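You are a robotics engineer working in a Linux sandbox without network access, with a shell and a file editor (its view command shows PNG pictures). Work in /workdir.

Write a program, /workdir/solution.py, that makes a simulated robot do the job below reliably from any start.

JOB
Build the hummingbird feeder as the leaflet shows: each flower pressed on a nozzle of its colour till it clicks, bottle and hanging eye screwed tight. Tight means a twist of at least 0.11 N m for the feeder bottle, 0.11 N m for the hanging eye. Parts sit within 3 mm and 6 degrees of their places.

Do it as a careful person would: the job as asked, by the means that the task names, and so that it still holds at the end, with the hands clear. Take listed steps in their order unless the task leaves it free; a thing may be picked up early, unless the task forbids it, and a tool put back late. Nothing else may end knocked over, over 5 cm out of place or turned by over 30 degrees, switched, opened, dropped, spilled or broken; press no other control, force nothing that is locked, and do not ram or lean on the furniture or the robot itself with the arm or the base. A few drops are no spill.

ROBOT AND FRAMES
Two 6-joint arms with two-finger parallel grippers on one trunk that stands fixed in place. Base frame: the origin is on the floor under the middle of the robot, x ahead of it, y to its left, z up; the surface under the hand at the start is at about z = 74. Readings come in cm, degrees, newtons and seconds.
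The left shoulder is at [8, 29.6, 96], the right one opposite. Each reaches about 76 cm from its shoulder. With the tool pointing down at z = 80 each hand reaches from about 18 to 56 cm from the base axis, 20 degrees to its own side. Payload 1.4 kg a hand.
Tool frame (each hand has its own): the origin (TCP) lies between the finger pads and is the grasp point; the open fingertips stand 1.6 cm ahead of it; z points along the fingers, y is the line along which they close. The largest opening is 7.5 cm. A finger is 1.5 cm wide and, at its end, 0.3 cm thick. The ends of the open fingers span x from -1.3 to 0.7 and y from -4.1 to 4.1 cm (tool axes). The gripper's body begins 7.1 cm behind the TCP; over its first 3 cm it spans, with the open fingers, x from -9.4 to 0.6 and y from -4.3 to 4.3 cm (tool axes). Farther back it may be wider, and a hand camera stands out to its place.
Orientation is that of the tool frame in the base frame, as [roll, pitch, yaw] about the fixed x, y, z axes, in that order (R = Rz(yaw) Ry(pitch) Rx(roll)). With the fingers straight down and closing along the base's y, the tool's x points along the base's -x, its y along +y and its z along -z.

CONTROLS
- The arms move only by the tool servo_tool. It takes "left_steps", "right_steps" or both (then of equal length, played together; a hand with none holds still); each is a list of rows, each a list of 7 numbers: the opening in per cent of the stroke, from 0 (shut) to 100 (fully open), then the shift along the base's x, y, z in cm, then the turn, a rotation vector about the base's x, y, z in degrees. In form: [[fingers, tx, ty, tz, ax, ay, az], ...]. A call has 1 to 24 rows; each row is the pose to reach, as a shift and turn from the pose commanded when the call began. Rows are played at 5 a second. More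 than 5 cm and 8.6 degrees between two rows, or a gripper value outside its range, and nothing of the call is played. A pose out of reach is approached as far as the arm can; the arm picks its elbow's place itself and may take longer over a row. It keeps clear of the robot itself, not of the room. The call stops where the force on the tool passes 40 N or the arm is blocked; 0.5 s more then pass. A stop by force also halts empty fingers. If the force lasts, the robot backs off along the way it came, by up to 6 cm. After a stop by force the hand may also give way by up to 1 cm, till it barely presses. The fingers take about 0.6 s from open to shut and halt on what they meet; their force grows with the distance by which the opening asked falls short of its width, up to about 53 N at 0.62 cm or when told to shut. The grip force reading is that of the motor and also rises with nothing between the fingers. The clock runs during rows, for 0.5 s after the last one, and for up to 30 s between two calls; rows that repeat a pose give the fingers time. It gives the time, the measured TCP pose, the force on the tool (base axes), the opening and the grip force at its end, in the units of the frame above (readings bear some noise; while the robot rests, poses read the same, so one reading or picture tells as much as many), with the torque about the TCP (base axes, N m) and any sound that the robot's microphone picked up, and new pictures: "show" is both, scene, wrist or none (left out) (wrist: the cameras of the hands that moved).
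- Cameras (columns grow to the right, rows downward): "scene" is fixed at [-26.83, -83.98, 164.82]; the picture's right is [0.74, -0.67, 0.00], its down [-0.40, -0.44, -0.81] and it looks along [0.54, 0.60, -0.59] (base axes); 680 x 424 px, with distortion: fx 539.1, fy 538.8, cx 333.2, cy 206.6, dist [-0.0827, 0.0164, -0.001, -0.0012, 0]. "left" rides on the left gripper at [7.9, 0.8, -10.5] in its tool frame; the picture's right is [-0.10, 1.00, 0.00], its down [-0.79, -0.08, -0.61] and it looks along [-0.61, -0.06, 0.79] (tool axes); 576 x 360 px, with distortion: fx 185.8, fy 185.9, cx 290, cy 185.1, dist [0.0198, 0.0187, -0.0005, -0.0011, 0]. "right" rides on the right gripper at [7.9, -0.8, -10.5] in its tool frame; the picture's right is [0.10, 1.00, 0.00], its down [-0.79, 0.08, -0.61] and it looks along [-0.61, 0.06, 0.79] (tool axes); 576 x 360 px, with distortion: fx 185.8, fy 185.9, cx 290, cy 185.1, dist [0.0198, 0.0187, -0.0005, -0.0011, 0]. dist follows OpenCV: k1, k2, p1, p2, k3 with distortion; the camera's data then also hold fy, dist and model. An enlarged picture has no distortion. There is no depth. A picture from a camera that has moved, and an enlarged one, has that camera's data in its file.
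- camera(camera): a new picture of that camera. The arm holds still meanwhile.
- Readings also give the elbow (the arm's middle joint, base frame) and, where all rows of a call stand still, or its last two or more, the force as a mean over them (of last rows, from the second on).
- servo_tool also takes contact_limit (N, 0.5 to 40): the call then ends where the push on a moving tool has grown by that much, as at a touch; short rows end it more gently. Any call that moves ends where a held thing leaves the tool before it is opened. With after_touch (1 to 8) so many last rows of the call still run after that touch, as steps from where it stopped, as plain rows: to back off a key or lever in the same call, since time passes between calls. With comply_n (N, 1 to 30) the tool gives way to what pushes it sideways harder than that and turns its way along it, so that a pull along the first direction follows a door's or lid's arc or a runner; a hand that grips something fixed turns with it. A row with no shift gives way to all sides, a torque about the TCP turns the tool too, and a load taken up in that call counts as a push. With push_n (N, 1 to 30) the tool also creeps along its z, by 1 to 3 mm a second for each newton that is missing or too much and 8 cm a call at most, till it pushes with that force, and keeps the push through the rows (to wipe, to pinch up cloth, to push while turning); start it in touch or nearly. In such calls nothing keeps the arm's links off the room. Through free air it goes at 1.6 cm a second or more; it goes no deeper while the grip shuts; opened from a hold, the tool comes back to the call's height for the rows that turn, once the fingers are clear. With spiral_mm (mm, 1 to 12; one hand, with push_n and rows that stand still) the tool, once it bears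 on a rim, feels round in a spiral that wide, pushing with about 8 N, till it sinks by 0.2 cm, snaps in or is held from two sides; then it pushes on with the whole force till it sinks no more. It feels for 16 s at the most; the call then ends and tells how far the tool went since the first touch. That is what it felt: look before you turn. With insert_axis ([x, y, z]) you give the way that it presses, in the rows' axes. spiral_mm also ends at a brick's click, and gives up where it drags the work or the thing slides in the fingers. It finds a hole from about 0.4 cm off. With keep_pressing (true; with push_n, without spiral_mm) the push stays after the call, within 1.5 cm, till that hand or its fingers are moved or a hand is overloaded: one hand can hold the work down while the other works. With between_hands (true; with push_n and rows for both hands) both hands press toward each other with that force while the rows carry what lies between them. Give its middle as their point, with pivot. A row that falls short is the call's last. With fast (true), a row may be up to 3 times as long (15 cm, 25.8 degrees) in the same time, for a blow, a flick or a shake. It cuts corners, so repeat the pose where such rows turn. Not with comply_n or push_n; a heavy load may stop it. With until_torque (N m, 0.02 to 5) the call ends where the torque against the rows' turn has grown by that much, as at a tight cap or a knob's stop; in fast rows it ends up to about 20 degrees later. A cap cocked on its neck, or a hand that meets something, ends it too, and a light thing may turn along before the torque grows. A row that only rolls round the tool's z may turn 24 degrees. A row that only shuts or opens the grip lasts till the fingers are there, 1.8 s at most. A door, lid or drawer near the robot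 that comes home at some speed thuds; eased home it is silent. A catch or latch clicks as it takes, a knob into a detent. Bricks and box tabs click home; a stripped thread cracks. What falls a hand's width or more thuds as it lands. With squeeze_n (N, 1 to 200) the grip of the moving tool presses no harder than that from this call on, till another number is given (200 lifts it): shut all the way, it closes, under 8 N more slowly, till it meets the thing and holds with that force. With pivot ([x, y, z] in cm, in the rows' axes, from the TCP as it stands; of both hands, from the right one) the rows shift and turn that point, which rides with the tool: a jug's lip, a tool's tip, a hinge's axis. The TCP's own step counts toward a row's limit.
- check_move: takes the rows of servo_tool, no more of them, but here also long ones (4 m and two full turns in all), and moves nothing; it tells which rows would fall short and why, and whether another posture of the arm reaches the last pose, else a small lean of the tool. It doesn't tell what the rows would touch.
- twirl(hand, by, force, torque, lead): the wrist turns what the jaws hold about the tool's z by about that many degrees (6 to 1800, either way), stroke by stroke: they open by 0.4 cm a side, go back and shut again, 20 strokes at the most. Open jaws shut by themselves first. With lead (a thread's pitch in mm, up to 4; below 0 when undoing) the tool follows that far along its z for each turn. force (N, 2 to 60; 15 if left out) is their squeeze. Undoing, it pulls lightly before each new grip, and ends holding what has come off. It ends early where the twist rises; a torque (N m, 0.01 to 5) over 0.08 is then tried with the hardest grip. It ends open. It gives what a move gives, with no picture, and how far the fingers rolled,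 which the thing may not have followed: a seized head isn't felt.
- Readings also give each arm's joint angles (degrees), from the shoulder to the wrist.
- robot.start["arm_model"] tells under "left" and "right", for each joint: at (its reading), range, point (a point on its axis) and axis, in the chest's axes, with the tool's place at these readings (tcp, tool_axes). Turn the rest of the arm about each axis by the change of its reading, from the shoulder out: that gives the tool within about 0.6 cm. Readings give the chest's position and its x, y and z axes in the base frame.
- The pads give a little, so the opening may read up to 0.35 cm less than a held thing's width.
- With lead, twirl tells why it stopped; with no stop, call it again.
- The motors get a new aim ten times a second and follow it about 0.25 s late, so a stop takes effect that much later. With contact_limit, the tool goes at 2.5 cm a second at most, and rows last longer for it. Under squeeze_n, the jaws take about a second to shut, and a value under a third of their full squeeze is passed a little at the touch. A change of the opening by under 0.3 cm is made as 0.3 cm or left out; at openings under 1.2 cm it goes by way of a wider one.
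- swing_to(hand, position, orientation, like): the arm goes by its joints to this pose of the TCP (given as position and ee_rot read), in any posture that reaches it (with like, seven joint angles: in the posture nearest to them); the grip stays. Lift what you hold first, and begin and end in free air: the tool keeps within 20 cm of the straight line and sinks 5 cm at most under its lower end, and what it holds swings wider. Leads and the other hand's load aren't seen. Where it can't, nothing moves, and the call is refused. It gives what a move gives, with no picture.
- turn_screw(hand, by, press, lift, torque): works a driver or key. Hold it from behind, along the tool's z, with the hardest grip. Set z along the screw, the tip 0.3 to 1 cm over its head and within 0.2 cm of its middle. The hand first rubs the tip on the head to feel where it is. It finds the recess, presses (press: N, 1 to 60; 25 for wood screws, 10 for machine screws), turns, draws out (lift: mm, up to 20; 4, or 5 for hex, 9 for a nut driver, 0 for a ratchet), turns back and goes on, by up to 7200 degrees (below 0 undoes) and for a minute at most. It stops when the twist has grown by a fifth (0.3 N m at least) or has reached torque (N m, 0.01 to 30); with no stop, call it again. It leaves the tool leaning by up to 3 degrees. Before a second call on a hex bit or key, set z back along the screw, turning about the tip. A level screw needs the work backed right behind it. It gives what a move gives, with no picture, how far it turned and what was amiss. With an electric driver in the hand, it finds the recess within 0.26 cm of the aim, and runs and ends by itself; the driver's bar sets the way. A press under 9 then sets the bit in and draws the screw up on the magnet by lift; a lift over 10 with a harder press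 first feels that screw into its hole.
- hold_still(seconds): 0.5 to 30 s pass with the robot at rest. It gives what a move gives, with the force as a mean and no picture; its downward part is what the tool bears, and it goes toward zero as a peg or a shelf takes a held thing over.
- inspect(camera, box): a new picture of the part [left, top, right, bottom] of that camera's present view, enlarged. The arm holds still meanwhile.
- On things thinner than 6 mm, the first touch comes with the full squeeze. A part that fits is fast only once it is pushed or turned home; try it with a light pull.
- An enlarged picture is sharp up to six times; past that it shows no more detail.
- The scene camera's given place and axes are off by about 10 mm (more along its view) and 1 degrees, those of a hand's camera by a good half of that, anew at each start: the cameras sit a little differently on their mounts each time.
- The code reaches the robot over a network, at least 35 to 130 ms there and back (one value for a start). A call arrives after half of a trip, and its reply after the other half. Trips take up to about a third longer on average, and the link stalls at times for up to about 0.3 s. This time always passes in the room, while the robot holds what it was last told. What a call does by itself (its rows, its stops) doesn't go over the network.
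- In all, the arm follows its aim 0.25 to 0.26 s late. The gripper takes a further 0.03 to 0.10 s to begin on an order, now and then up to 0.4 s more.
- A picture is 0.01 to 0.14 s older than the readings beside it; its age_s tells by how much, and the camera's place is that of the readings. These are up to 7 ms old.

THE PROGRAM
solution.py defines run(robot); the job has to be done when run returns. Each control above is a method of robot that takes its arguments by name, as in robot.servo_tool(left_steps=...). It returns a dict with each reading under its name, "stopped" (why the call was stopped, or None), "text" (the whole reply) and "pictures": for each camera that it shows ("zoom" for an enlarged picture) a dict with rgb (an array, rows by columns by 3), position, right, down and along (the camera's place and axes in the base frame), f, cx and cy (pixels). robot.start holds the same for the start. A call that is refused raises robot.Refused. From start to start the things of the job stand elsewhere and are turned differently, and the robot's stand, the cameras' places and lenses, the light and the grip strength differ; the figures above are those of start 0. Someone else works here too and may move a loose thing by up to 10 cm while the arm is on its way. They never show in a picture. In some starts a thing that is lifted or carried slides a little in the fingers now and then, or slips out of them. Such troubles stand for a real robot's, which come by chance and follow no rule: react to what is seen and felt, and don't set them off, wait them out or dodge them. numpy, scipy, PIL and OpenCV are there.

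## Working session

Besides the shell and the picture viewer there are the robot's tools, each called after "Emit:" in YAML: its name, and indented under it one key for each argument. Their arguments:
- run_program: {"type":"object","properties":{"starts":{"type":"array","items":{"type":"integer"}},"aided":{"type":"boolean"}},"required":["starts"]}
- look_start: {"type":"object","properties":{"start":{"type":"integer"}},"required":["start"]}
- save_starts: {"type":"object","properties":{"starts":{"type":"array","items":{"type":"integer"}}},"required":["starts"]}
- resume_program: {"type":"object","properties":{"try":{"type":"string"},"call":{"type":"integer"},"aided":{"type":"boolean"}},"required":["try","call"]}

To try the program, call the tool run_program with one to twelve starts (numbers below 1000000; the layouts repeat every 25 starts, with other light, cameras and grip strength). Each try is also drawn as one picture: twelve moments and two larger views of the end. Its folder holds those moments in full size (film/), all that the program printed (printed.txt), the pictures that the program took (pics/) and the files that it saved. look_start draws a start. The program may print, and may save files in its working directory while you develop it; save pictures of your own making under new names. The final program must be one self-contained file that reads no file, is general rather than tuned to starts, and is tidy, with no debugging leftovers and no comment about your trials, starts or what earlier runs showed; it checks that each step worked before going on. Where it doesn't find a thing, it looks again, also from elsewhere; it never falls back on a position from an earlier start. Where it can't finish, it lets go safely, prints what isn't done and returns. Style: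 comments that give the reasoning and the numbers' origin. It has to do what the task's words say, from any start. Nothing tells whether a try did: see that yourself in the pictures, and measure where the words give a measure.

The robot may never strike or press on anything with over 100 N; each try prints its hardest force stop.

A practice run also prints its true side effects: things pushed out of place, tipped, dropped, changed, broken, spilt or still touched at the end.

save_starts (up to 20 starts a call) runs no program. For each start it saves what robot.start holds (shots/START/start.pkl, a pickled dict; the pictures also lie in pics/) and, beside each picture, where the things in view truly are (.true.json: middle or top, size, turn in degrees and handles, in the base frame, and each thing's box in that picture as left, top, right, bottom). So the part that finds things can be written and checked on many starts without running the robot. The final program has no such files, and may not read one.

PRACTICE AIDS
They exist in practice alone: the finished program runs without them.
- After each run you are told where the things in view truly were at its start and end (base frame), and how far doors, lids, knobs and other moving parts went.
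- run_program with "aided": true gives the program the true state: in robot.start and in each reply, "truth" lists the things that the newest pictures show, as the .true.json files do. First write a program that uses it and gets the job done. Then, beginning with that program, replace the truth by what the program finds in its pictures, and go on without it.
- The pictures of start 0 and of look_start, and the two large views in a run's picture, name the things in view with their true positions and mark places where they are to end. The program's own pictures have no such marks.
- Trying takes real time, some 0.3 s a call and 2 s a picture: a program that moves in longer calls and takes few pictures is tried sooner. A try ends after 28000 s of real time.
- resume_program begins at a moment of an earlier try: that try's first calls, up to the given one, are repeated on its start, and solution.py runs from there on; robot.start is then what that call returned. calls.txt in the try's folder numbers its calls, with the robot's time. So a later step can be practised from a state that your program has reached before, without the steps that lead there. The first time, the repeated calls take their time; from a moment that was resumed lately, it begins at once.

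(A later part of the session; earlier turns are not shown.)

```bash
cd /workdir; ls; wc -l src/*.py dev/*.py; cat dev/mk; cat src/10_geometry.py src/20_shapes.py
```

```text
dev
pics
runs
shots
solution.py
src
start0
   169 src/10_geometry.py
   208 src/20_shapes.py
   202 src/30_vision.py
    78 src/35_search.py
   122 src/40_beliefs.py
   184 src/50_arm.py
   201 src/60_bench.py
   112 src/65_survey.py
   329 src/70_handling.py
   308 src/80_assembly.py
    28 dev/a1.py
    24 dev/a2.py
    34 dev/a3.py
     8 dev/a4.py
    34 dev/a5.py
    12 dev/a6.py
    47 dev/a7.py
    41 dev/a8.py
    23 dev/a9.py
    16 dev/b1.py
    11 dev/b2.py
    14 dev/b3.py
    11 dev/b4.py
    20 dev/core.py
    28 dev/d2.py
     9 dev/d3.py
    37 dev/dims.py
    19 dev/e1.py
    31 dev/e2.py
    27 dev/e3.py
    19 dev/e4.py
    23 dev/e5.py
     1 dev/f1.py
    14 dev/g1.py
    15 dev/g2.py
    60 dev/h2.py
   123 dev/harness.py
    17 dev/k0.py
     8 dev/kfit.py
    57 dev/kin.py
     4 dev/lay.py
    52 dev/lib0.py
    14 dev/mont.py
     6 dev/off.py
    42 dev/p1.py
    16 dev/p2.py
    12 dev/plot.py
     7 dev/rec.py
    48 dev/s1.py
    15 dev/s10.py
    35 dev/s2.py
    15 dev/s3.py
    14 dev/s4.py
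     8 dev/s5.py
    24 dev/s6.py
     8 dev/s7.py
    16 dev/s8.py
     3 dev/s9.py
    31 dev/shapes0.py
    15 dev/t1.py
    11 dev/t2.py
    29 dev/vis0.py
   133 dev/vis1.py
    13 dev/x1.py
    21 dev/x10.py
    22 dev/x11.py
    23 dev/x2.py
    25 dev/x3.py
     8 dev/x4.py
    13 dev/x5.py
    24 dev/x6.py
    19 dev/x7.py
     8 dev/x8.py
    29 dev/x9.py
    16 dev/xl.py
  3503 total
#!/bin/bash
cd /workdir; cat src/*.py dev/harness.py dev/h2.py dev/$1 > solution.py; python3 -m pyflakes solution.py 2>/dev/null | grep -v "redefinition" ; python3 -c "import ast;ast.parse(open('solution.py').read())"
import itertools

import cv2
import numpy as np
from scipy import ndimage
from scipy.spatial import ConvexHull
from scipy.spatial.transform import Rotation

TABLE_Z = 74.0
UP = np.array([0.0, 0.0, 1.0])


class Trouble(Exception):
    """A step did not work; the text says what was seen or felt."""


# ---------------------------------------------------------------- geometry
# Lengths are in cm, angles in degrees; a pose is a 4 x 4 matrix.

def rot(vector):
    return cv2.Rodrigues(np.radians(np.asarray(vector, float)))[0]


def rotvec(R):
    return np.degrees(Rotation.from_matrix(R).as_rotvec())


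def rx(angle):
    return rot([angle, 0, 0])


def ry(angle):
    return rot([0, angle, 0])


def rz(angle):
    return rot([0, 0, angle])


def pose(place=(0, 0, 0), R=np.eye(3)):
    T = np.eye(4)
    T[:3, :3], T[:3, 3] = R, place
    return T


def inverse(T):
    return pose(-T[:3, :3].T @ T[:3, 3], T[:3, :3].T)


def apply(T, points):
    return np.asarray(points, float) @ T[:3, :3].T + T[:3, 3]


def shifted(T, shift):
    return pose(T[:3, 3] + shift, T[:3, :3])


def nudged(T, change, about=(0, 0, 0)):
    """T shifted by change[:3] and turned by change[3:] round its own point `about`."""
    R = rot(change[3:]) @ T[:3, :3]
    return pose(apply(T, about) + change[:3] - R @ about, R)


def change_between(A, B, about=(0, 0, 0)):
    """The change for which nudged(A, change, about) is B."""
    return np.r_[apply(B, about) - apply(A, about), rotvec(B[:3, :3] @ A[:3, :3].T)]


def length(vector):
    return np.linalg.norm(vector, axis=-1)


def unit(vector):
    return vector / (length(vector)[..., None] + 1e-12)


def heading(vector):
    return np.degrees(np.arctan2(vector[1], vector[0]))


def angle_between(a, b):
    return np.degrees(np.arccos(np.clip(unit(a) @ unit(b), -1, 1)))


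def turn_onto(a, b):
    """The shortest rotation that takes direction a to direction b."""
    return rot(unit(np.cross(a, b)) * angle_between(a, b))


def wrapped(angle, period=360):
    return (angle + period / 2) % period - period / 2


def grid(*axes):
    return np.stack(np.meshgrid(*axes, indexing='ij'), -1).reshape(-1, len(axes))


def circle(radius, z, count):
    t = np.arange(count) * 2 * np.pi / count
    return np.c_[radius * np.cos(t), radius * np.sin(t), np.full(count, z)]


def slopes(function, x, step=0.01):
    """The Jacobian of function at x, with the elements of x along the last axis."""
    here = function(x)
    return np.stack([(function(x + step * e) - here) / step for e in np.eye(len(x))], -1)


# -------------------------------------------------------------- kinematics
# Link lengths and joint ranges are those of robot.start["arm_model"]. The six joints are
# counted as yaw, shoulder, elbow, wrist pitch, wrist side and roll.

SIDE = {'left': 1, 'right': -1}
UPPER_ARM, FOREARM, WRIST_LINK = 26.4, np.array([24.5, 0, 6.0]), 7.4
WRIST_TO_TCP = np.array([4.4, 0, 16.63])
STRAIGHT_ELBOW = np.degrees(np.arctan2(FOREARM[2], FOREARM[0]))
JOINT_LOW = np.array([-110, -88, STRAIGHT_ELBOW + 4, -88, -88, -118])
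JOINT_HIGH = np.array([110, 118, 175, 88, 88, 118])
DOWN = np.diag([-1.0, 1.0, -1.0])


def arm_foot(side):
    """The point of the arm's yaw axis at the shoulder's height."""
    return np.array([6.0, 30.0 * SIDE[side], 96.0])


def skeleton(side, q):
    """The places of shoulder, elbow and both wrist joints, and the tool's pose."""
    R = rz(q[0])
    shoulder = arm_foot(side) + 2 * R[:, 0]
    elbow = shoulder + R @ ry(q[1]) @ UP * UPPER_ARM
    pitch = elbow + R @ ry(q[1] + q[2] - 90) @ FOREARM
    R = R @ ry(q[1] + q[2] + q[3] - 180)
    wrist = pitch - WRIST_LINK * R[:, 2]
    R = R @ rx(q[4]) @ rz(q[5]) @ DOWN
    return np.array([shoulder, elbow, pitch, wrist]), pose(wrist + R @ WRIST_TO_TCP, R)


def forward(side, q):
    return skeleton(side, q)[1]


def joints_for(side, T):
    """The joint angles for a tool pose; beyond its reach the arm comes out straight."""
    wrist = apply(T, -WRIST_TO_TCP) - arm_foot(side)
    yaw = heading(wrist)
    M = rz(-yaw) @ T[:3, :3] @ DOWN
    lean, roll = np.arctan2(M[0, 2], M[2, 2]), np.arctan2(M[1, 0], M[1, 1])
    out = np.hypot(wrist[0], wrist[1]) - 2 + WRIST_LINK * np.sin(lean)
    up = wrist[2] + WRIST_LINK * np.cos(lean)
    fore = length(FOREARM)
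    bend = np.arccos(np.clip((out ** 2 + up ** 2 - UPPER_ARM ** 2 - fore ** 2) / (2 * UPPER_ARM * fore), -1, 1))
    shoulder = np.arctan2(out, up) - np.arctan2(fore * np.sin(bend), UPPER_ARM + fore * np.cos(bend))
    shoulder, bend, lean, aside, roll = np.degrees([shoulder, bend, lean, np.arcsin(np.clip(-M[1, 2], -1, 1)), roll])
    elbow = bend + STRAIGHT_ELBOW
    return np.array([yaw, shoulder, elbow, lean + 180 - shoulder - elbow, aside, roll])


def leeway(q):
    """How far the joint nearest to an end of its range is from that end."""
    return min((q - JOINT_LOW).min(), (JOINT_HIGH - q).min())


def hand_axes(azimuth, tilt=0):
    """Tool axes with the fingers closing level, tilted from straight down towards `azimuth`.

    The hand's camera is on the side opposite to `azimuth`, so a positive tilt lowers it.
    """
    return rz(azimuth) @ ry(-tilt) @ DOWN


# ------------------------------------------------------------------ shapes

GROUND, RED, YELLOW, WHITE, GREEN, DARK_GREEN, PINK, ORANGE, BROWN, DARK, UNKNOWN = range(11)
# How each colour differs from the grey table in the three channels of View.tints.
TINT = np.array([[0, 0, 0], [.5, .25, 0], [.1, .42, .1], [.01, .02, .19], [-.24, .02, -.08],
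                 [-.32, .02, -.3], [.06, .02, .13], [.38, .35, 0], [.15, .17, -.04], [0, 0, -.15], [0, 0, 0]])


class Lathe:
    """A solid of revolution, given by its (radius, height) profile."""

    def __init__(self, colour, profile, T=np.eye(4)):
        self.colour, self.profile, self.T, self.back = colour, np.array(profile, float), T, inverse(T)
        r, z = self.profile.T
        self.middle = apply(T, [0, 0, (z.min() + z.max()) / 2])
        self.radius = np.hypot(r.max(), np.ptp(z) / 2) + 0.01

    def cast(self, origin, rays):
        """The distance along each ray to the surface (infinite where it misses), and the normal there."""
        o, d = apply(self.back, origin), rays @ self.T[:3, :3]
        (r0, z0), (dr, dz) = self.profile[:-1].T, np.diff(self.profile, axis=0).T
        flat = np.abs(dz) < 1e-6
        slope = dr / np.where(flat, 1, dz)
        e, g = r0 + slope * (o[2] - z0), slope * d[:, 2:]
        dd, od, oo = (d[:, :2] ** 2).sum(1)[:, None], (d[:, :2] @ o[:2])[:, None], o[:2] @ o[:2]
        a, b, c = dd - g * g, od - e * g, oo - e * e
        best = np.full(a.shape, np.inf)
        with np.errstate(all='ignore'):
            root = np.sqrt(b * b - a * c)
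            for t in ((-b - root) / a, (-b + root) / a):
                t = np.where(flat, (z0 - o[2]) / d[:, 2:], t)
                share = np.where(flat, (np.sqrt(oo + t * (2 * od + t * dd)) - r0) / dr, (o[2] + t * d[:, 2:] - z0) / dz)
                best = np.where((share >= 0) & (share <= 1) & (t > 0), np.minimum(best, t), best)
        t, face = best.min(1), best.argmin(1)
        out = unit((o + np.minimum(t, 1e3)[:, None] * d) * [1, 1, 0])
        normals = unit(out * dz[face, None] - UP * dr[face, None])
        return t, (normals * -np.sign((normals * d).sum(1, keepdims=True))) @ self.T[:3, :3].T

    def contours(self, origin, spacing):
        """Points and directions of all lines that may show as edges from `origin`."""
        o, points, directions = apply(self.back, origin), [], []
        for r, z in np.unique(self.profile[self.profile[:, 0] > 0.01].round(6), axis=0):
            ring = circle(r, z, int(np.clip(2 * np.pi * r / spacing, 12, 110)))
            points.append(ring)
            directions.append(np.cross(UP, ring) / r)
        for (r0, z0), (r1, z1) in zip(self.profile, self.profile[1:]):
            if abs(z1 - z0) < 0.15:
                continue
            cosine = (r0 + (r1 - r0) / (z1 - z0) * (o[2] - z0)) / max(length(o[:2]), 1e-6)
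            for sign in (1, -1) if abs(cosine) < 1 else ():
                out = rz(heading(o) + sign * np.degrees(np.arccos(cosine)))[:, 0]
                line = along(out * r0 + UP * z0, out * r1 + UP * z1, spacing)
                points.append(line[0])
                directions.append(line[1])
        return apply(self.T, np.vstack(points)), np.vstack(directions) @ self.T[:3, :3].T


class Block:
    """A convex solid, given by its corners."""

    def __init__(self, colour, corners):
        self.colour, self.corners = colour, np.array(corners, float)
        hull = ConvexHull(self.corners)
        self.planes = hull.equations
        self.edges = {tuple(sorted(np.delete(face, k))) for i, face in enumerate(hull.simplices) for k in range(3)
                      if self.planes[i, :3] @ self.planes[hull.neighbors[i, k], :3] < 0.9999}
        self.middle = self.corners.mean(0)
        self.radius = length(self.corners - self.middle).max()

    def cast(self, origin, rays):
        rate = rays @ self.planes[:, :3].T + 1e-12
        t = -(self.planes[:, :3] @ origin + self.planes[:, 3]) / rate
        entries = np.where(rate < 0, t, -np.inf)
        enter, leave = entries.max(1), np.where(rate > 0, t, np.inf).min(1)
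        return np.where((enter < leave) & (enter > 0), enter, np.inf), self.planes[entries.argmax(1), :3]

    def contours(self, origin, spacing):
        lines = [along(*self.corners[list(edge)], spacing) for edge in sorted(self.edges)]
        return [np.vstack(part) for part in zip(*lines)]


def along(a, b, spacing):
    """Evenly spaced points between a and b, each with the line's direction."""
    count = int(np.clip(length(b - a) / spacing, 1, 25))
    return a + ((np.arange(count) + 0.5) / count)[:, None] * (b - a), np.tile(unit(b - a), (count, 1))


def cast(bodies, origin, rays):
    """Distance, colour and tint of what each ray meets first among (solids, pose) bodies."""
    distance, colour, facing = np.full(len(rays), np.inf), np.full(len(rays), GROUND), np.ones(len(rays))
    for solids, T in bodies:
        o, d = apply(inverse(T), origin), rays @ T[:3, :3]
        for solid in solids:
            v = solid.middle - o
            near = np.flatnonzero(v @ v - np.maximum(d @ v, 0) ** 2 < solid.radius ** 2)
            if len(near):
                t, normals = solid.cast(o, d[near])
                nearer = t < distance[near]
                hit = near[nearer]
                distance[hit], colour[hit], facing[hit] = t[nearer], solid.colour, normals[nearer] @ T[2, :3]
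    # Most light comes from above: an upright face gets about 60 % of what a level one gets.
    shade = np.where(np.isin(colour, (GROUND, DARK, PINK, GREEN, DARK_GREEN)), 0, np.clip(facing, 0, 1) - 1)
    return distance, colour, TINT[colour] + np.outer(shade, [0, 0, 0.14])


def cylinder(colour, r, z0, z1, T=np.eye(4)):
    return Lathe(colour, [(0, z0), (r, z0), (r, z1), (0, z1)], T)


def rod(a, b, r):
    return cylinder(UNKNOWN, r, -r / 2, length(b - a) + r / 2, pose(a, turn_onto(UP, b - a)))


class Part:
    """One kind of part: what it looks like and what room it takes.

    Its frame has z along its axis and the origin in the middle of its foot as it sits in the
    feeder. `bulk` lists (radius, bottom, top) of cylinders that enclose it, and `period` is the
    turn about its axis after which it looks the same (0 for a round part).
    """

    def __init__(self, name, colour, solids, bulk, period=0):
        self.name, self.colour, self.solids, self.bulk, self.period = name, colour, solids, np.array(bulk), period
        self.radius, self.height = self.bulk[:, 0].max(), self.bulk[:, 2].max()
        r, z0, z1 = self.bulk.T
        self.middle = UP * np.average((z0 + z1) / 2, weights=r * (z1 - z0))
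        self.skin = np.vstack([circle(r, z, int(6 + 3 * r)) for r, z0, z1 in bulk
                               for z in np.linspace(z0, z1, int(2 + (z1 - z0) / 2))])


def flower_part(name, colour):
    arc = np.radians(np.linspace(-86, 86, 9))
    petal = np.array([(0, 0, 1.46)] + [(.915 + .74 * np.cos(t), .74 * np.sin(t), z) for t in arc for z in (1.58, 2.03)])
    solids = [cylinder(colour, .9, 0, 1.46), cylinder(ORANGE, .355, 1.46, 1.85)]
    solids += [Block(colour, petal @ rz(72 * k).T) for k in range(5)]
    return Part(name, colour, solids, [(.9, 0, 1.46), (1.65, 1.46, 2.03)], 72)


def nozzle_place(k):
    """Where nozzle k stands on the cover; even ones are yellow, odd ones white."""
    return rz(60 * k) @ [4.795, 0, 0] + UP * .4


# The sizes of the kit's parts, measured in enlarged pictures.
PERCH = [(8.42 + .2 * np.cos(t), 1.25 + .2 * np.sin(t)) for t in np.linspace(0, 2 * np.pi, 9)]
NOZZLE = [(1.13, 0), (.39, 0), (.39, .67), (.25, .86), (0, .86)]
BASIN = Part('basin', RED,
             [Lathe(RED, [(6.33, 2.62), (5.93, 2.62), (4.5, .38), (1.6, .38), (1.6, 5.42), (0, 5.42)]), Lathe(RED, PERCH),
              Lathe(GROUND, [(4.8, 0), (6.32, 2.61)])],  # from outside the bowl looks as grey as the table
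             [(8.65, 0, 1.45), (6.35, 0, 2.6), (1.6, 0, 5.42)])
COVER = Part('cover', RED,
             [Lathe(RED, [(1.77, 0), (6.45, 0), (6.45, .28), (2.23, .28), (2.23, 1.72), (1.77, 1.72), (1.77, 0)]),
              *[Lathe((YELLOW, WHITE)[k % 2], NOZZLE, pose(nozzle_place(k))) for k in range(6)]],
             [(6.45, 0, .4), (2.25, 0, 1.75)], 120)
YELLOW_FLOWER, WHITE_FLOWER = flower_part('yellow flower', YELLOW), flower_part('white flower', WHITE)
BOTTLE = Part('bottle', PINK,
              [cylinder(WHITE, 2.21, 0, 1.42), cylinder(WHITE, .41, 12, 16.6),
               Lathe(PINK, [(1.8, 1.42), (2.81, 3.2), (2.81, 10.4), (1.2, 12), (0, 12)])],
              [(2.25, 0, 2.3), (2.8, 2.3, 11), (2, 11, 12), (.4, 12, 16.6)])
HOOD = Part('hood', RED, [Lathe(RED, [(0, 1.8), (6.2, 0), (6.2, .2), (1.36, 2.1), (1.36, 3.33), (0, 3.33)])],
            [(6.2, 0, .7), (4.8, 0, 1.4), (3, 0, 2), (1.35, 0, 3.36)])
CUP = Part('ant cup', GREEN,
           [Lathe(GREEN, [(0, 0), (2.23, 0), (2.23, 1.88), (1.9, 1.88)]), Lathe(GREEN, [(.78, 1.9), (.44, 1.9)]),
            Lathe(DARK_GREEN, [(1.9, 1.88), (1.9, .3), (.78, .3), (.78, 1.9)]), Lathe(DARK_GREEN, [(.44, 1.9), (.44, 0)])],
           [(2.23, 0, 1.95)])
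RING = [(.79, -.43), (1.35, -.43), (1.41, -.1), (1.41, .1), (1.35, .43), (.79, .43), (.79, -.43)]
EYE = Part('hanging eye', WHITE,
           [Lathe(WHITE, [(.42, 0), (1.2, 0), (1.2, 1.04), (.9, 1.48), (0, 1.48)]), Lathe(DARK, [(0, 0), (.42, 0)]),
            Lathe(WHITE, RING, pose([0, 0, 2.67], ry(90)))],
           [(1.3, 0, 3.99)], 180)
# Not part of the kit: a dish with a white ball in it, to be left alone and not taken for a white part.
BALL = [(1.67 * np.sin(t), 2.3 - 1.67 * np.cos(t)) for t in np.linspace(0, np.pi, 9)]
DISH = Part('dish', BROWN, [Lathe(BROWN, [(1.8, 0), (3, 1.2), (3.55, 2.8), (3.3, 2.8), (2.7, 1.3), (0, .5)]), Lathe(WHITE, BALL)],
            [(3.7, 0, 4)])

# Cuts through a finger in the tool frame, as its own camera shows it: z, thickness, x of the
# back edge. The front face is flat.
FINGER_CUTS = np.array([(1.52, .27, -.7), (-.5, .62, -2.32), (-1.24, .75, -2.75), (-3.3, 1.62, -3.97), (-5.6, 3.3, -9)])
FINGER_FRONT = .46
PALM = Block(UNKNOWN, grid([-9.4, .6], [-4.6, 4.6], [-14, -7.1]))
CAMERA_PLACE = np.array([7.9, 0, -10.5])
# The plate that carries both arms, measured in the scene picture.
PLATFORM = Block(UNKNOWN, grid([-8, 17.8], [-43.5, 43.5], [82, 87.5]))


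def finger_corners(cuts, gap, sign):
    return [(x, sign * (gap / 2 + y), z) for z, thick, back in cuts
            for x, y in ((FINGER_FRONT, 0), (FINGER_FRONT, thick), (back, 0), (back, .3 * thick))]


def finger_solids(gap):
    return [Block(colour, finger_corners(FINGER_CUTS[rows], gap, sign)) for sign in (1, -1)
            for colour, rows in ((DARK, slice(0, 3)), (DARK, slice(2, 4)), (UNKNOWN, slice(3, 5)))]


def finger_points(gap):
    z = [-5.6, -4.4, -3.3, -2.2, -1.24, -.5, .2, .9, 1.52]
    cuts = np.array([np.interp(z, FINGER_CUTS[::-1, 0], column[::-1]) for column in FINGER_CUTS.T]).T
    return np.vstack([finger_corners(cuts, gap, sign) for sign in (1, -1)])


# Balls (x, y, z, radius in the tool frame) that enclose palm, wrist, camera and camera stalk.
HAND_BALLS = np.array([(*p, 1.3) for p in grid(np.linspace(-8.3, -.5, 5), np.linspace(-3.4, 3.4, 5), [-8.3, -10.3, -12.3])]
                      + [(-4.4, 0, z, 3.6) for z in (-14, -16.6)]
                      + [(*CAMERA_PLACE + [0, y, 0], 1.7) for y in (-.8, .8)]
                      + [(x, 0, -12, 1.2) for x in (1.5, 3.5, 5.5)])
```

```bash
cd /workdir; cat src/30_vision.py
```

```text
# ------------------------------------------------------------------ vision

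def picture_pose(picture):
    """The pose of the camera as it was read when the picture was taken."""
    u, _, v = np.linalg.svd(np.array([picture['right'], picture['down'], picture['along']]).T)
    return pose(picture['position'], u @ v)


class View:
    """A picture, with the lens and the believed pose T of the camera that took it."""

    def __init__(self, picture, camera):
        self.camera, self.T = camera, camera.pose()
        self.size = np.array(picture['rgb'].shape[1::-1])
        self.focal = np.array([picture['f'], picture.get('fy', picture['f'])])
        self.centre = np.array([picture['cx'], picture['cy']])
        self.lens = picture.get('dist', np.zeros(5))
        self.rgb = cv2.GaussianBlur(picture['rgb'].astype(np.float32), (0, 0), 0.7)
        # Redness, yellowness and log brightness: steps in them do not depend on how bright the light is.
        r, g, b = cv2.split(self.rgb)
        total = r + g + b + 12
        tints = np.dstack([(r - g) / total, ((r + g) / 2 - b) / total, 0.3 * np.log(total)])
        self.tints = cv2.GaussianBlur(tints, (0, 0), 0.7)

    @property
    def place(self):
        return self.T[:3, 3]

    def distort(self, xy):
        k1, k2, p1, p2, k3 = self.lens
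        x, y = xy[..., 0], xy[..., 1]
        r = np.minimum(x * x + y * y, 4)
        gain = 1 + r * (k1 + r * (k2 + r * k3))
        return np.stack([x * gain + 2 * p1 * x * y + p2 * (r + 2 * x * x),
                         y * gain + p1 * (r + 2 * y * y) + 2 * p2 * x * y], -1)

    def pixels(self, points):
        seen = (np.asarray(points, float) - self.place) @ self.T[:3, :3]
        return self.distort(seen[..., :2] / np.maximum(seen[..., 2:], 1e-3)) * self.focal + self.centre

    def rays(self, pixels):
        aim = (np.asarray(pixels, float) - self.centre) / self.focal
        xy = aim
        for _ in range(8):
            xy = xy + 0.85 * (aim - self.distort(xy))
        return unit(np.concatenate([xy, np.ones_like(xy[..., :1])], -1) @ self.T[:3, :3].T)

    def at_height(self, pixels, z):
        rays = self.rays(pixels)
        return self.place + rays * (z - self.place[2]) / np.minimum(rays[..., 2:], -1e-3)

    def shows(self, pixels, margin=3):
        return ((pixels > margin) & (pixels < self.size - 1 - margin)).all(-1)

    def scale(self, point):
        """Pixels per cm at a point."""
        return self.focal[0] / max((point - self.place) @ self.T[:3, 2], 1)


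def sample(image, pixels):
    return cv2.remap(image, pixels.astype(np.float32), None, cv2.INTER_LINEAR, borderMode=cv2.BORDER_REPLICATE)


class Outline:
    """Points of a body at which the picture should change from one known colour to another."""

    def __init__(self, view, solids, T, others, spacing=4):
        self.view = view
        scale = view.scale(apply(T, solids[0].middle))
        lines = [s.contours(apply(inverse(T), view.place), spacing / scale) for s in solids if s.colour != UNKNOWN]
        local, directions = [np.vstack(part) for part in zip(*lines)]
        points = apply(T, local)
        pixels = view.pixels(points)
        keep = view.shows(pixels)
        local, directions, points, pixels = local[keep], directions[keep], points[keep], pixels[keep]
        normals = unit(view.pixels(points + 0.01 * directions @ T[:3, :3].T) - pixels)[:, ::-1] * [1, -1]
        rays, distance = unit(points - view.place), length(points - view.place)
        aside = view.rays(pixels + 0.25 * normals) - view.rays(pixels)
        both = cast([(solids, T), *others], view.place, unit(np.vstack([rays - aside, rays + aside])))
        depth, colour, tint = [a.reshape(2, len(rays), *a.shape[1:]) for a in both]
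        step = tint[1] - tint[0]
        # A ray a quarter of a pixel inside a round outline meets the surface a little before it.
        in_sight = np.abs(depth.min(0) - distance) < max(0.35, 1.5 / np.sqrt(scale))
        keep = (length(step) > 0.085) & (colour != UNKNOWN).all(0) & in_sight
        self.local, self.normals, step = local[keep], normals[keep], step[keep]
        depth = np.minimum(depth[:, keep], 1e3)
        self.outward = np.where(np.abs(depth[1] - depth[0]) > 0.1, np.sign(depth[1] - depth[0]), 0)
        self.step = step / (step * step).sum(1, keepdims=True)
        # Sun and shadow can turn a step in brightness round, but not a step in colour.
        self.fickle = length(step[:, :2]) < 0.1
        self.trust = np.where(colour[0] == colour[1], 0.4, 1.0)[keep]

    def __len__(self):
        return len(self.local)

    def rises(self, steps, rows=slice(None)):
        """Steps of tint across the points, as shares of the steps expected there."""
        rise = np.einsum('nsk,nk->ns', steps, self.step[rows])
        return np.where(self.fickle[rows, None], np.maximum(rise, -0.5 * rise), rise)

    def scores(self, pixels, width, rows):
        """How well the steps fit for each of many placings (points x placings x 2)."""
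        across = width * self.normals[rows, None]
        steps = sample(self.view.tints, pixels + across) - sample(self.view.tints, pixels - across)
        return np.average(np.tanh(self.rises(steps, rows) / 0.5), 0, self.trust[rows])

    def edges(self, pixels, reach):
        """The matching edge across each point, to a fraction of a pixel, and a weight for it."""
        s = np.arange(-reach - 1.5, reach + 1.6, 0.5)
        line = sample(self.view.tints, pixels[:, None] + s[:, None] * self.normals[:, None])
        rise = self.rises(line[:, 4:] - line[:, :-4])
        peak = (rise[:, 1:-1] >= rise[:, :-2]) & (rise[:, 1:-1] > rise[:, 2:])
        rise, s = rise[:, 1:-1], s[3:-3]
        merit = np.where(peak, np.tanh(rise / 0.3) * (1 - 0.5 * (s / (reach + 0.5)) ** 2), 0)
        best = merit.argmax(1)
        weight = np.where(merit.max(1) > 0, np.clip((rise[np.arange(len(best)), best] - 0.05) / 0.12, 0, 1), 0)
        # Blur mixes the plain colours evenly, so the edge's exact place is taken from those.
        offset, s = s[best], np.arange(-2, 2.1, 0.5)
        for _ in range(2):
            line = sample(self.view.rgb, pixels[:, None] + (offset[:, None] + s)[..., None] * self.normals[:, None])
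            rise = np.maximum(np.einsum('nsk,nk->ns', np.diff(line, axis=1), line[:, -1] - line[:, 0]), 0) ** 3 + 1e-9
            offset = offset + rise @ (s[1:] - 0.25) / rise.sum(1)
        return pixels + offset[:, None] * self.normals, weight


class Fit:
    """Where a body's outline best matches a picture, near the pose `expected`.

    `doubt` is the covariance of the change (see nudged) from that pose; `seen` is a pose that
    is already known to match roughly. The result is the change and its covariance, the share of
    the outline that lies on edges (`quality`) and how many standard deviations the change
    amounts to (`surprise`).
    """

    def __init__(self, view, solids, about, expected, doubt, others, seen=None):
        self.view, self.solids, self.about, self.expected, self.others = view, solids, about, expected, others
        self.doubt, self.change, self.quality, self.count, self.surprise = doubt, np.zeros(6), 0.0, 0, 0.0
        # The shapes are true to about 0.25 mm.
        self.tolerance = max(0.8, 0.025 * view.scale(apply(expected, about)))
        if seen is not None:
            self.change = change_between(expected, seen, about)
        if seen is not None or self.scan():
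            self.refine()

    @property
    def T(self):
        return nudged(self.expected, self.change, self.about)

    def outline(self, spacing=4):
        return Outline(self.view, self.solids, self.T, self.others, spacing)

    def misfit(self, outline, edges, change):
        pixels = self.view.pixels(apply(nudged(self.expected, change, self.about), outline.local))
        return ((pixels - edges) * outline.normals).sum(1)

    def scan(self):
        """Try changes on a grid within three standard deviations, finer each time."""
        outline = self.outline(5)
        if len(outline) < 10:
            return False
        rows = np.linspace(0, len(outline) - 1, min(len(outline), 90)).astype(int)
        root = np.linalg.cholesky(self.doubt)
        effect = slopes(lambda c: self.misfit(outline, 0, c), np.zeros(6)) @ root
        _, strength, axes = np.linalg.svd(effect / np.sqrt(len(outline)), full_matrices=False)
        best, span = np.zeros(6), 3 * strength
        while span.max() > 1.5:
            pitch = 1.2
            while np.prod(2 * (span // pitch) + 1) > 3000:
                pitch *= 1.1
            trials = best + grid(*[np.arange(-n, n + 1) * pitch for n in span // pitch]) / (strength + 1e-9)
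            changes = (trials @ axes) @ root.T
            turns = Rotation.from_rotvec(np.radians(changes[:, 3:])).as_matrix()
            arms = (outline.local[rows] - self.about) @ self.expected[:3, :3].T
            points = np.einsum('sij,nj->nsi', turns, arms) + changes[:, :3] + apply(self.expected, self.about)
            merit = outline.scores(self.view.pixels(points), max(1.5, 0.9 * pitch), rows) - 0.006 * (trials ** 2).sum(1)
            best, self.change = trials[merit.argmax()], changes[merit.argmax()]
            span = np.minimum(span, 1.2 * pitch)
        return True

    def refine(self):
        """Robust least squares on the edges. A seventh unknown lets all edges lie a little
        outside or inside the true outline, as blur and glare make them."""
        prior = np.zeros((7, 7))
        prior[:6, :6], prior[6, 6] = np.linalg.inv(self.doubt), 1 / (0.4 * self.tolerance) ** 2
        x = np.r_[self.change, 0]
        for reach in np.array([3.5, 2.5, 2, 2]) + self.tolerance - 0.8:
            outline = self.outline()
            if len(outline) < 10:
                return
            edges, weight = outline.edges(self.view.pixels(apply(self.T, outline.local)), reach)
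            J = np.c_[slopes(lambda c: self.misfit(outline, edges, c), x[:6]), outline.outward]
            for _ in range(3):
                misfit = self.misfit(outline, edges, x[:6]) + x[6] * outline.outward
                w = 0.5 * weight * outline.trust / (1 + (2 * misfit / reach) ** 2) ** 2 / self.tolerance ** 2
                H = J.T @ (J * w[:, None]) + prior
                x = x - np.linalg.solve(H, J.T @ (w * misfit) + prior @ x)
            self.change = x[:6]
        self.covariance, self.count = np.linalg.inv(H)[:6, :6], len(outline)
        self.quality = np.average((np.abs(misfit) < self.tolerance) & (weight > 0.3), weights=outline.trust)
        self.surprise = np.sqrt(self.change @ prior[:6, :6] @ self.change)
```

```bash
cd /workdir; cat src/35_search.py src/40_beliefs.py src/50_arm.py
```

```text
# ---------------------------------------------------------------- searching

CELL = 0.4
TABLE_CELLS = grid(np.arange(18, 82, CELL), np.arange(-62, 62, CELL), [TABLE_Z]).reshape(160, -1, 3)


def resting(tilt, height):
    """A part at rest on the table: the tilt of its axis and the height of its foot."""
    return pose([0, 0, TABLE_Z + height], ry(tilt))


# The ways in which parts come to rest, the most upright first. They follow from the shapes.
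STANDING = resting(0, 0)
FLOWER_RESTS = [STANDING, resting(71, .85), resting(180, 2.03)]
RESTS = {BASIN: [STANDING], COVER: [STANDING], HOOD: [STANDING], DISH: [STANDING],
         CUP: [STANDING, resting(90, 2.23), resting(180, 1.9)], YELLOW_FLOWER: FLOWER_RESTS, WHITE_FLOWER: FLOWER_RESTS,
         BOTTLE: [STANDING, resting(90, 2.81)], EYE: [STANDING, resting(106, 1.45)]}
# The least sum of quality and likeness for a find; it lies between what a part scores and what
# other things score for it. A plain shape also fits on a richer one (the hood on the cover, the
# eye on a flower or the ball), so the rich ones are searched for first.
LEAST_SCORE = {BASIN: 1.48, COVER: 1.5, HOOD: 1.76, CUP: 1.35, YELLOW_FLOWER: 1.38, DISH: 1.12,
               BOTTLE: 1.38, WHITE_FLOWER: 1.15, EYE: 1.15}


def blobs(view, part, z):
    """Places at the height z where a view has a patch of the part's colour and size, best first."""
    places = TABLE_CELLS + (z - TABLE_Z) * UP
    pixels, tint = view.pixels(places), TINT[part.colour]
    size = min(part.radius, 6) / CELL
    colour = cv2.GaussianBlur(sample(view.tints, pixels) @ tint / (tint @ tint), (0, 0), 0.4 * size)
    # A patch stands out from two thirds of its surroundings; a sunbeam or the leaflet's edge does not.
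    around = [ndimage.shift(colour, step[:2], order=0, mode='nearest') for step in circle(1.9 * size, 0, 12)]
    merit = colour - np.sort(around, 0)[-4]
    peaks = (merit == cv2.dilate(merit, np.ones((7, 7)))) & view.shows(pixels) & (merit > 0.09)
    return places[peaks][np.argsort(-merit[peaks])]


def likeness(view, part, T, others):
    """The correlation of the tints in and round a part with those that it should have there.

    It is 0 if more than a quarter of the part is hidden or outside the picture.
    """
    corners, margin = view.pixels(apply(T, part.skin)), 0.8 * view.scale(T[:3, 3]) + 2
    pixels = grid(*np.linspace(corners.min(0) - margin, corners.max(0) + margin, 44).T)
    rays = view.rays(pixels)
    distance, colour, expected = cast([(part.solids, T)], view.place, rays)
    other_distance, other_colour, _ = cast(others, view.place, rays)
    free = view.shows(pixels, 0) & ((other_distance > distance) | (other_colour == GROUND))
    inside = colour != GROUND
    if (free & inside).sum() <= 0.75 * inside.sum() or (free & ~inside).sum() < 10:
        return 0.0
    seen = sample(view.tints, pixels[None])[0]
    seen = seen - np.median(seen[free & ~inside], 0)
    seen[~inside, 2] = np.maximum(seen[~inside, 2], 0)  # a shadow beside the part does not speak against it
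    weights = [1, 1, 0.7]  # sun and shadow make brightness less telling than colour
    return unit((seen[free] * weights).ravel()) @ unit((expected[free] * weights).ravel())


def sighting(view, part, rest, place, others, riders):
    """(score, pose, rest) of a part that rests with its middle near a place, turned in any way.

    `riders` are the bodies that sit on the part, in its frame.
    """
    def fit_near(T, doubt):
        return Fit(view, part.solids, part.middle, T, doubt, others + [(solids, T @ U) for solids, U in riders])

    period = part.period if abs(rest[2, 2]) > 0.99 else 360
    count = max(1, int(np.ceil(period / 40)))
    place = view.at_height(view.pixels(place), apply(rest, part.middle)[2])
    # A camera that is two degrees off misjudges the distance of a place on the table by 5 %.
    doubt = np.diag([0.2 + 0.1 * max(2 * part.radius, part.height)] * 3 + [2, 2, 1 + period / count / 4]) ** 2
    doubt[:3, :3] += np.outer(place - view.place, place - view.place) * 0.05 ** 2
    turns = [pose(R=rz(period * k / count)) @ rest for k in range(count)]
    best = max((fit_near(shifted(T, place - apply(T, part.middle)), doubt) for T in turns), key=lambda fit: fit.quality)
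    best = max(best, fit_near(best.T, doubt / 4), key=lambda fit: fit.quality)
    return best.quality + likeness(view, part, best.T, best.others), best.T, rest


# ----------------------------------------------------------------- beliefs

class Beliefs:
    """One Kalman filter over the errors of arms and cameras and the poses of all parts.

    Its nodes (Scene, Arm, Lens, Thing) each own some of its numbers, and give pose(x) in the
    base frame for any value x of all of them.
    """

    def __init__(self):
        self.x, self.P = np.zeros(0), np.zeros((0, 0))

    def add(self, deviation, mean=0.0):
        own = np.arange(len(deviation)) + len(self.x)
        self.x, self.P = np.r_[self.x, np.zeros(len(own)) + mean], np.pad(self.P, (0, len(own)))
        self.P[own, own] = np.square(deviation)
        return own

    def fade(self, own, keep, covariance):
        """Keep a share of what is known about some numbers, and add new doubt to them."""
        self.x[own] *= keep
        self.P[own] *= keep
        self.P[:, own] *= keep
        self.P[np.ix_(own, own)] += covariance

    def doubt(self, node, observer, about):
        """How each number moves `node` as seen from `observer`, and the covariance of that."""
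        used = np.unique(np.r_[node.numbers(), observer.numbers()])
        here, there = node.pose(), observer.pose()

        def apparent(values):
            x = self.x.copy()
            x[used] = values
            return change_between(here, there @ inverse(observer.pose(x)) @ node.pose(x), about)

        effect = np.zeros((6, len(self.x)))
        effect[:, used] = slopes(apparent, self.x[used])
        return effect, effect @ self.P @ effect.T

    def learn(self, effect, fit):
        gain = self.P @ effect.T @ np.linalg.inv(fit.doubt)
        self.x = self.x + gain @ fit.change
        self.P = self.P - gain @ (fit.doubt - fit.covariance) @ gain.T
        self.P = (self.P + self.P.T) / 2


class Node:
    """A pose T in the frame of a parent node (or the base frame), with six numbers for its error."""

    about = np.zeros(3)

    def __init__(self, beliefs, parent, T, deviation):
        self.beliefs, self.parent, self.T = beliefs, parent, T
        self.own = beliefs.add(deviation)

    def numbers(self):
        return self.own if self.parent is None else np.r_[self.own, self.parent.numbers()]

    def local(self, x=None):
        return nudged(self.T, (self.beliefs.x if x is None else x)[self.own], self.about)

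    def pose(self, x=None):
        return self.local(x) if self.parent is None else self.parent.pose(x) @ self.local(x)

    @property
    def place(self):
        return self.pose()[:3, 3]


class Camera(Node):
    def __init__(self, beliefs, name, arm, T, shift, turn):
        super().__init__(beliefs, arm, T, [shift] * 3 + [turn] * 3)
        self.name = name


class Thing(Node):
    """A part on the table (no parent), in a hand (an Arm) or on the feeder (another Thing)."""

    def __init__(self, beliefs, part):
        super().__init__(beliefs, None, np.eye(4), np.zeros(6))
        self.part, self.name, self.about = part, part.name, part.middle
        # `rests` are the ways in which it may be resting when it is searched for. Only things
        # whose shape and turn are well known are `tracked`, that is, measured in every picture.
        self.found, self.rests, self.tracked = False, RESTS[part][-1:] if part in (BOTTLE, EYE) else [STANDING], part is not DISH

    @property
    def known(self):
        return self.found and (not isinstance(self.parent, Thing) or self.parent.known)

    @property
    def middle(self):
        return apply(self.pose(), self.about)

    def carriers(self):
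        """The things and the arm that this one rests on, nearest first."""
        above = self.parent.carriers() if isinstance(self.parent, Thing) else []
        return [] if self.parent is None else [self.parent] + above

    def put(self, parent, T, deviation):
        """Believe the thing at T in its parent's frame, forgetting where it was before."""
        self.found, self.parent, self.T = True, parent, T
        self.beliefs.fade(self.own, 0, self.covariance(deviation))

    def lose(self):
        """It is somewhere on the table, and may have fallen over."""
        self.found, self.parent, self.T, self.rests = False, None, self.pose(), RESTS[self.part]

    def unsettle(self, deviation):
        self.beliefs.fade(self.own, 1, self.covariance(deviation))

    def covariance(self, deviation):
        keep = np.eye(6)
        if not self.part.period:
            keep[3:, 3:] -= np.outer(self.T[:3, 2], self.T[:3, 2])
        return keep @ np.diag(np.square(deviation)) @ keep


def on_table(shift, turn, upright=True):
    """The deviations of a thing that rests on the table: it slides and spins, and rocks if it lies."""
    return [shift, shift, 0.02, 0.15, 0.15, turn] if upright else [shift, shift, 0.05, 1.5, 1.5, turn]


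# -------------------------------------------------------------------- arms

FULL_GAP = 7.5
EMPTY_GAP = 0.35  # half of the thinnest place that is gripped, the eye's ring
# N m per radian, from the force readings against the joints' lag behind their commands.
JOINT_STIFFNESS = np.array([80, 80, 80, 10, 10, 10])
# What may be wrong in an arm's readings, as (usual value, deviation): the joints' zeros, the
# seat of its foot, the seat of the gripper, sag under its own weight, and a rest that changes
# with the posture. Together they make the 2 to 6 degrees that the readings are said to be off.
ARM_ERRORS = np.array([(0, 2.2)] * 6
                      + [(0, .8), (0, .8), (0, .6), (-.4, 1), (-1.3, 1), (0, 1)]
                      + [(.1, .15), (0, .15), (-.35, .15), (0, .5), (-.3, .5), (0, .5)]
                      + [(.3, .4), (.3, .4), (.5, .6), (.4, .5)]
                      + [(0, .1)] * 3 + [(0, .25)] * 3)


class Arm:
    """One arm: where its tool truly is, and moves that allow for the joints' friction.

    A joint comes to rest behind its command by `slack` (half of its dead band) in the way it
    last moved, and by `bias` whichever way it moved. Both are added to every command.
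    """

    def __init__(self, robot, beliefs, side):
        self.robot, self.beliefs, self.side = robot, beliefs, side
        self.own = beliefs.add(ARM_ERRORS[:, 1], ARM_ERRORS[:, 0])
        self.foot = pose(arm_foot(side) - 6 * UP)
        self.slack, self.bias, self.way = np.array([.27, .8, .55, .35, .35, .45]), np.zeros(6), np.zeros(6)
        self.q, self.opening, self.held, self.heard = None, FULL_GAP, None, ''
        self.refuge = None  # the place in free air from which the tool has gone straight into close quarters
        self.read(robot.start)
        self.command = self.aim = self.q
        mount = inverse(forward(side, self.q)) @ picture_pose(robot.start['pictures'][side])
        self.camera = Camera(beliefs, side, self, mount, 0.5, 0.6)

    def read(self, reply):
        turn = Rotation.from_euler('xyz', reply[self.side + '_ee_rot'], degrees=True).as_matrix()
        q = joints_for(self.side, pose(reply[self.side + '_position'], turn))
        if self.q is not None:
            keep = np.exp(-length(q - self.q) / 30)
            self.beliefs.fade(self.own[22:], keep, (1 - keep ** 2) * np.diag(ARM_ERRORS[22:, 1] ** 2))
        self.q, self.gap, self.twist = q, reply[self.side + '_finger_gap'], reply[self.side + '_torque'][2]

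    def numbers(self):
        return self.own

    def pose(self, x=None, q=None):
        """The true pose of the tool at the joint readings q."""
        errors, q = (self.beliefs.x if x is None else x)[self.own], self.q if q is None else q
        places, tool = skeleton(self.side, q)
        levers = (apply(tool, [-4, 0, -9.5]) - places) @ rz(q[0]) / 30
        q = q + errors[:6] + np.r_[0, errors[18:22] * [*levers[:3, 0], -levers[3, 1]], 0]
        T = self.foot @ pose(errors[6:9], rot(errors[9:12])) @ inverse(self.foot) @ forward(self.side, q)
        return nudged(T @ pose(errors[12:15], rot(errors[15:18])), errors[22:])

    @property
    def place(self):
        return self.pose()[:3, 3]

    def joints(self, T, rounds=2):
        """The joint readings at which the tool truly has the pose T."""
        q = joints_for(self.side, T)
        for _ in range(rounds):
            q = joints_for(self.side, T @ inverse(self.pose(q=q)) @ forward(self.side, q))
        return q

    def bearing(self, point):
        return heading(point[:2] - self.foot[:2, 3])

    def distance(self, point):
        return length(point[..., :2] - self.foot[:2, 3])

    def bodies(self, with_links):
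        solids = [(finger_solids(self.gap) + [PALM], self.pose())]
        if with_links:
            T = self.pose()
            chain = [self.foot[:3, 3] - 3 * UP, *skeleton(self.side, self.q)[0], apply(T, [-4.4, 0, -10])]
            links = [rod(a, b, 4.5) for a, b in zip(chain, chain[1:])]
            solids.append((links + [rod(apply(T, [0, 0, -12]), apply(T, CAMERA_PLACE), 1.8)], np.eye(4)))
        return solids

    def send(self, poses, **options):
        """Play commanded poses as rows, in as many calls as it takes."""
        for first in range(0, len(poses), 24):
            start, batch = forward(self.side, self.command), poses[first:first + 24]
            rows = [[100 * self.opening / FULL_GAP, *change_between(start, T).tolist()] for T in batch]
            try:
                reply = self.robot.servo_tool(**{self.side + '_steps': rows}, **options)
            except self.robot.Refused as refusal:
                self.aim = self.q
                raise Trouble(f'a move of the {self.side} hand was refused: {refusal}') from refusal
            self.read(reply)
            self.command = joints_for(self.side, batch[-1])
            self.heard += reply.get('heard') or ''
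            if reply['stopped']:
                self.command, self.aim, self.way = self.q + self.bias, self.q, np.zeros(6)
                raise Trouble(f'the {self.side} hand was stopped: {reply["stopped"]}')
            if self.held is not None and self.gap < EMPTY_GAP:
                self.aim = self.q
                raise Trouble(f'the {self.held.name} has left the {self.side} hand')

    def follow(self, path, pace=3.5, push=None, fast=False):
        """Go through the joint readings in `path`, at most `pace` cm and 7 degrees a row.

        `push` is the force in N with which the tool shall bear down meanwhile; it is 0 for a
        move that may end in a touch and None for one through free air.
        """
        poses, command, here = [], self.command, self.aim
        moved = np.zeros(6, bool)
        for q in path:
            way = np.where(np.abs(q - here) > 0.1, np.sign(q - here), self.way)
            moved = (np.abs(q - here) > 0.5) | moved & (way == self.way)
            aim = np.clip(q + self.bias + way * self.slack + self.strain(q, push), JOINT_LOW - 3, JOINT_HIGH + 1)
            poses += self.rows_between(command, aim, pace, 20 if fast else 7)
            command, here, self.way = aim, q, way
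        self.aim = here
        self.send(poses + poses[-1:], **({'fast': True} if fast else {}))
        if push is None:
            if np.abs(here - self.q).max() < 1.5:
                self.bias = np.clip(self.bias + 0.6 * moved * (here - self.q), -1.5, 1.5)
            else:
                # So far off in free air, the command was not where it was believed to be.
                self.command = self.q + self.bias + self.way * self.slack
            self.aim = self.q

    def strain(self, q, push):
        """How far each joint's command must lead for a force straight down at the TCP."""
        if not push:
            return 0
        levers = slopes(lambda q: forward(self.side, q)[2, 3], q) * np.degrees(0.01)
        return np.degrees(-push * levers / JOINT_STIFFNESS)

    def rows_between(self, a, b, pace, turn=7):
        count = 1
        while True:
            poses = [forward(self.side, q) for q in np.linspace(a, b, count + 1)]
            steps = np.array([change_between(A, B) for A, B in zip(poses, poses[1:])])
            excess = max(length(steps[:, :3]).max() / pace, length(steps[:, 3:]).max() / turn)
            if excess <= 1:
                return poses[1:]
            count = int(count * excess) + 1

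    def line(self, T):
        """Joint readings along the straight way to T."""
        start = self.pose(q=self.aim)
        change = change_between(start, T)
        count = int(1 + max(length(change[:3]) / 2, length(change[3:]) / 10))
        return [self.joints(nudged(start, change * (k + 1) / count)) for k in range(count)]

    def slide(self, T, pace=1.0, push=None):
        self.follow(self.line(T), pace, push)

    def settle(self, T, onward, tolerance=0.12):
        """Come to T with every joint's slack taken up in the way it must move next, along `onward`."""
        for _ in range(4):
            q = self.joints(T)
            way = np.where(self.joints(shifted(T, onward)) >= q, 1, -1)
            self.follow([q - 0.7 * way, q], 1.5)
            miss = self.place - T[:3, 3]
            if length(np.cross(miss, unit(onward))) < tolerance and length(miss) < 2.5 * tolerance:
                break

    def relax(self):
        """Stop pressing on whatever the tool touches."""
        self.follow([self.q], push=0)

    def withdraw(self):
        self.slide(pose(self.refuge, self.pose()[:3, :3]), 1.5)
        self.refuge = None

    def grip(self, opening, **options):
        self.opening = float(np.clip(opening, 0, FULL_GAP))
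        self.send([forward(self.side, self.command)] * 3, **options)

    def learn_slack(self):
        """Rock all joints by more than their dead band and see how far they stay behind."""
        middle, lags = self.command, []
        for way in (1, -1, 1, -1):
            self.send(self.rows_between(self.command, middle + way * np.array([2, 2, -2, 2, -2, 2]), 1.5))
            lags.append(self.command - self.q)
        self.slack = 0.25 * self.slack + 0.75 * np.abs(np.array([1, -1, 1, -1]) @ lags) / 4
        self.bias, self.aim = np.mean(lags, 0), self.q
```

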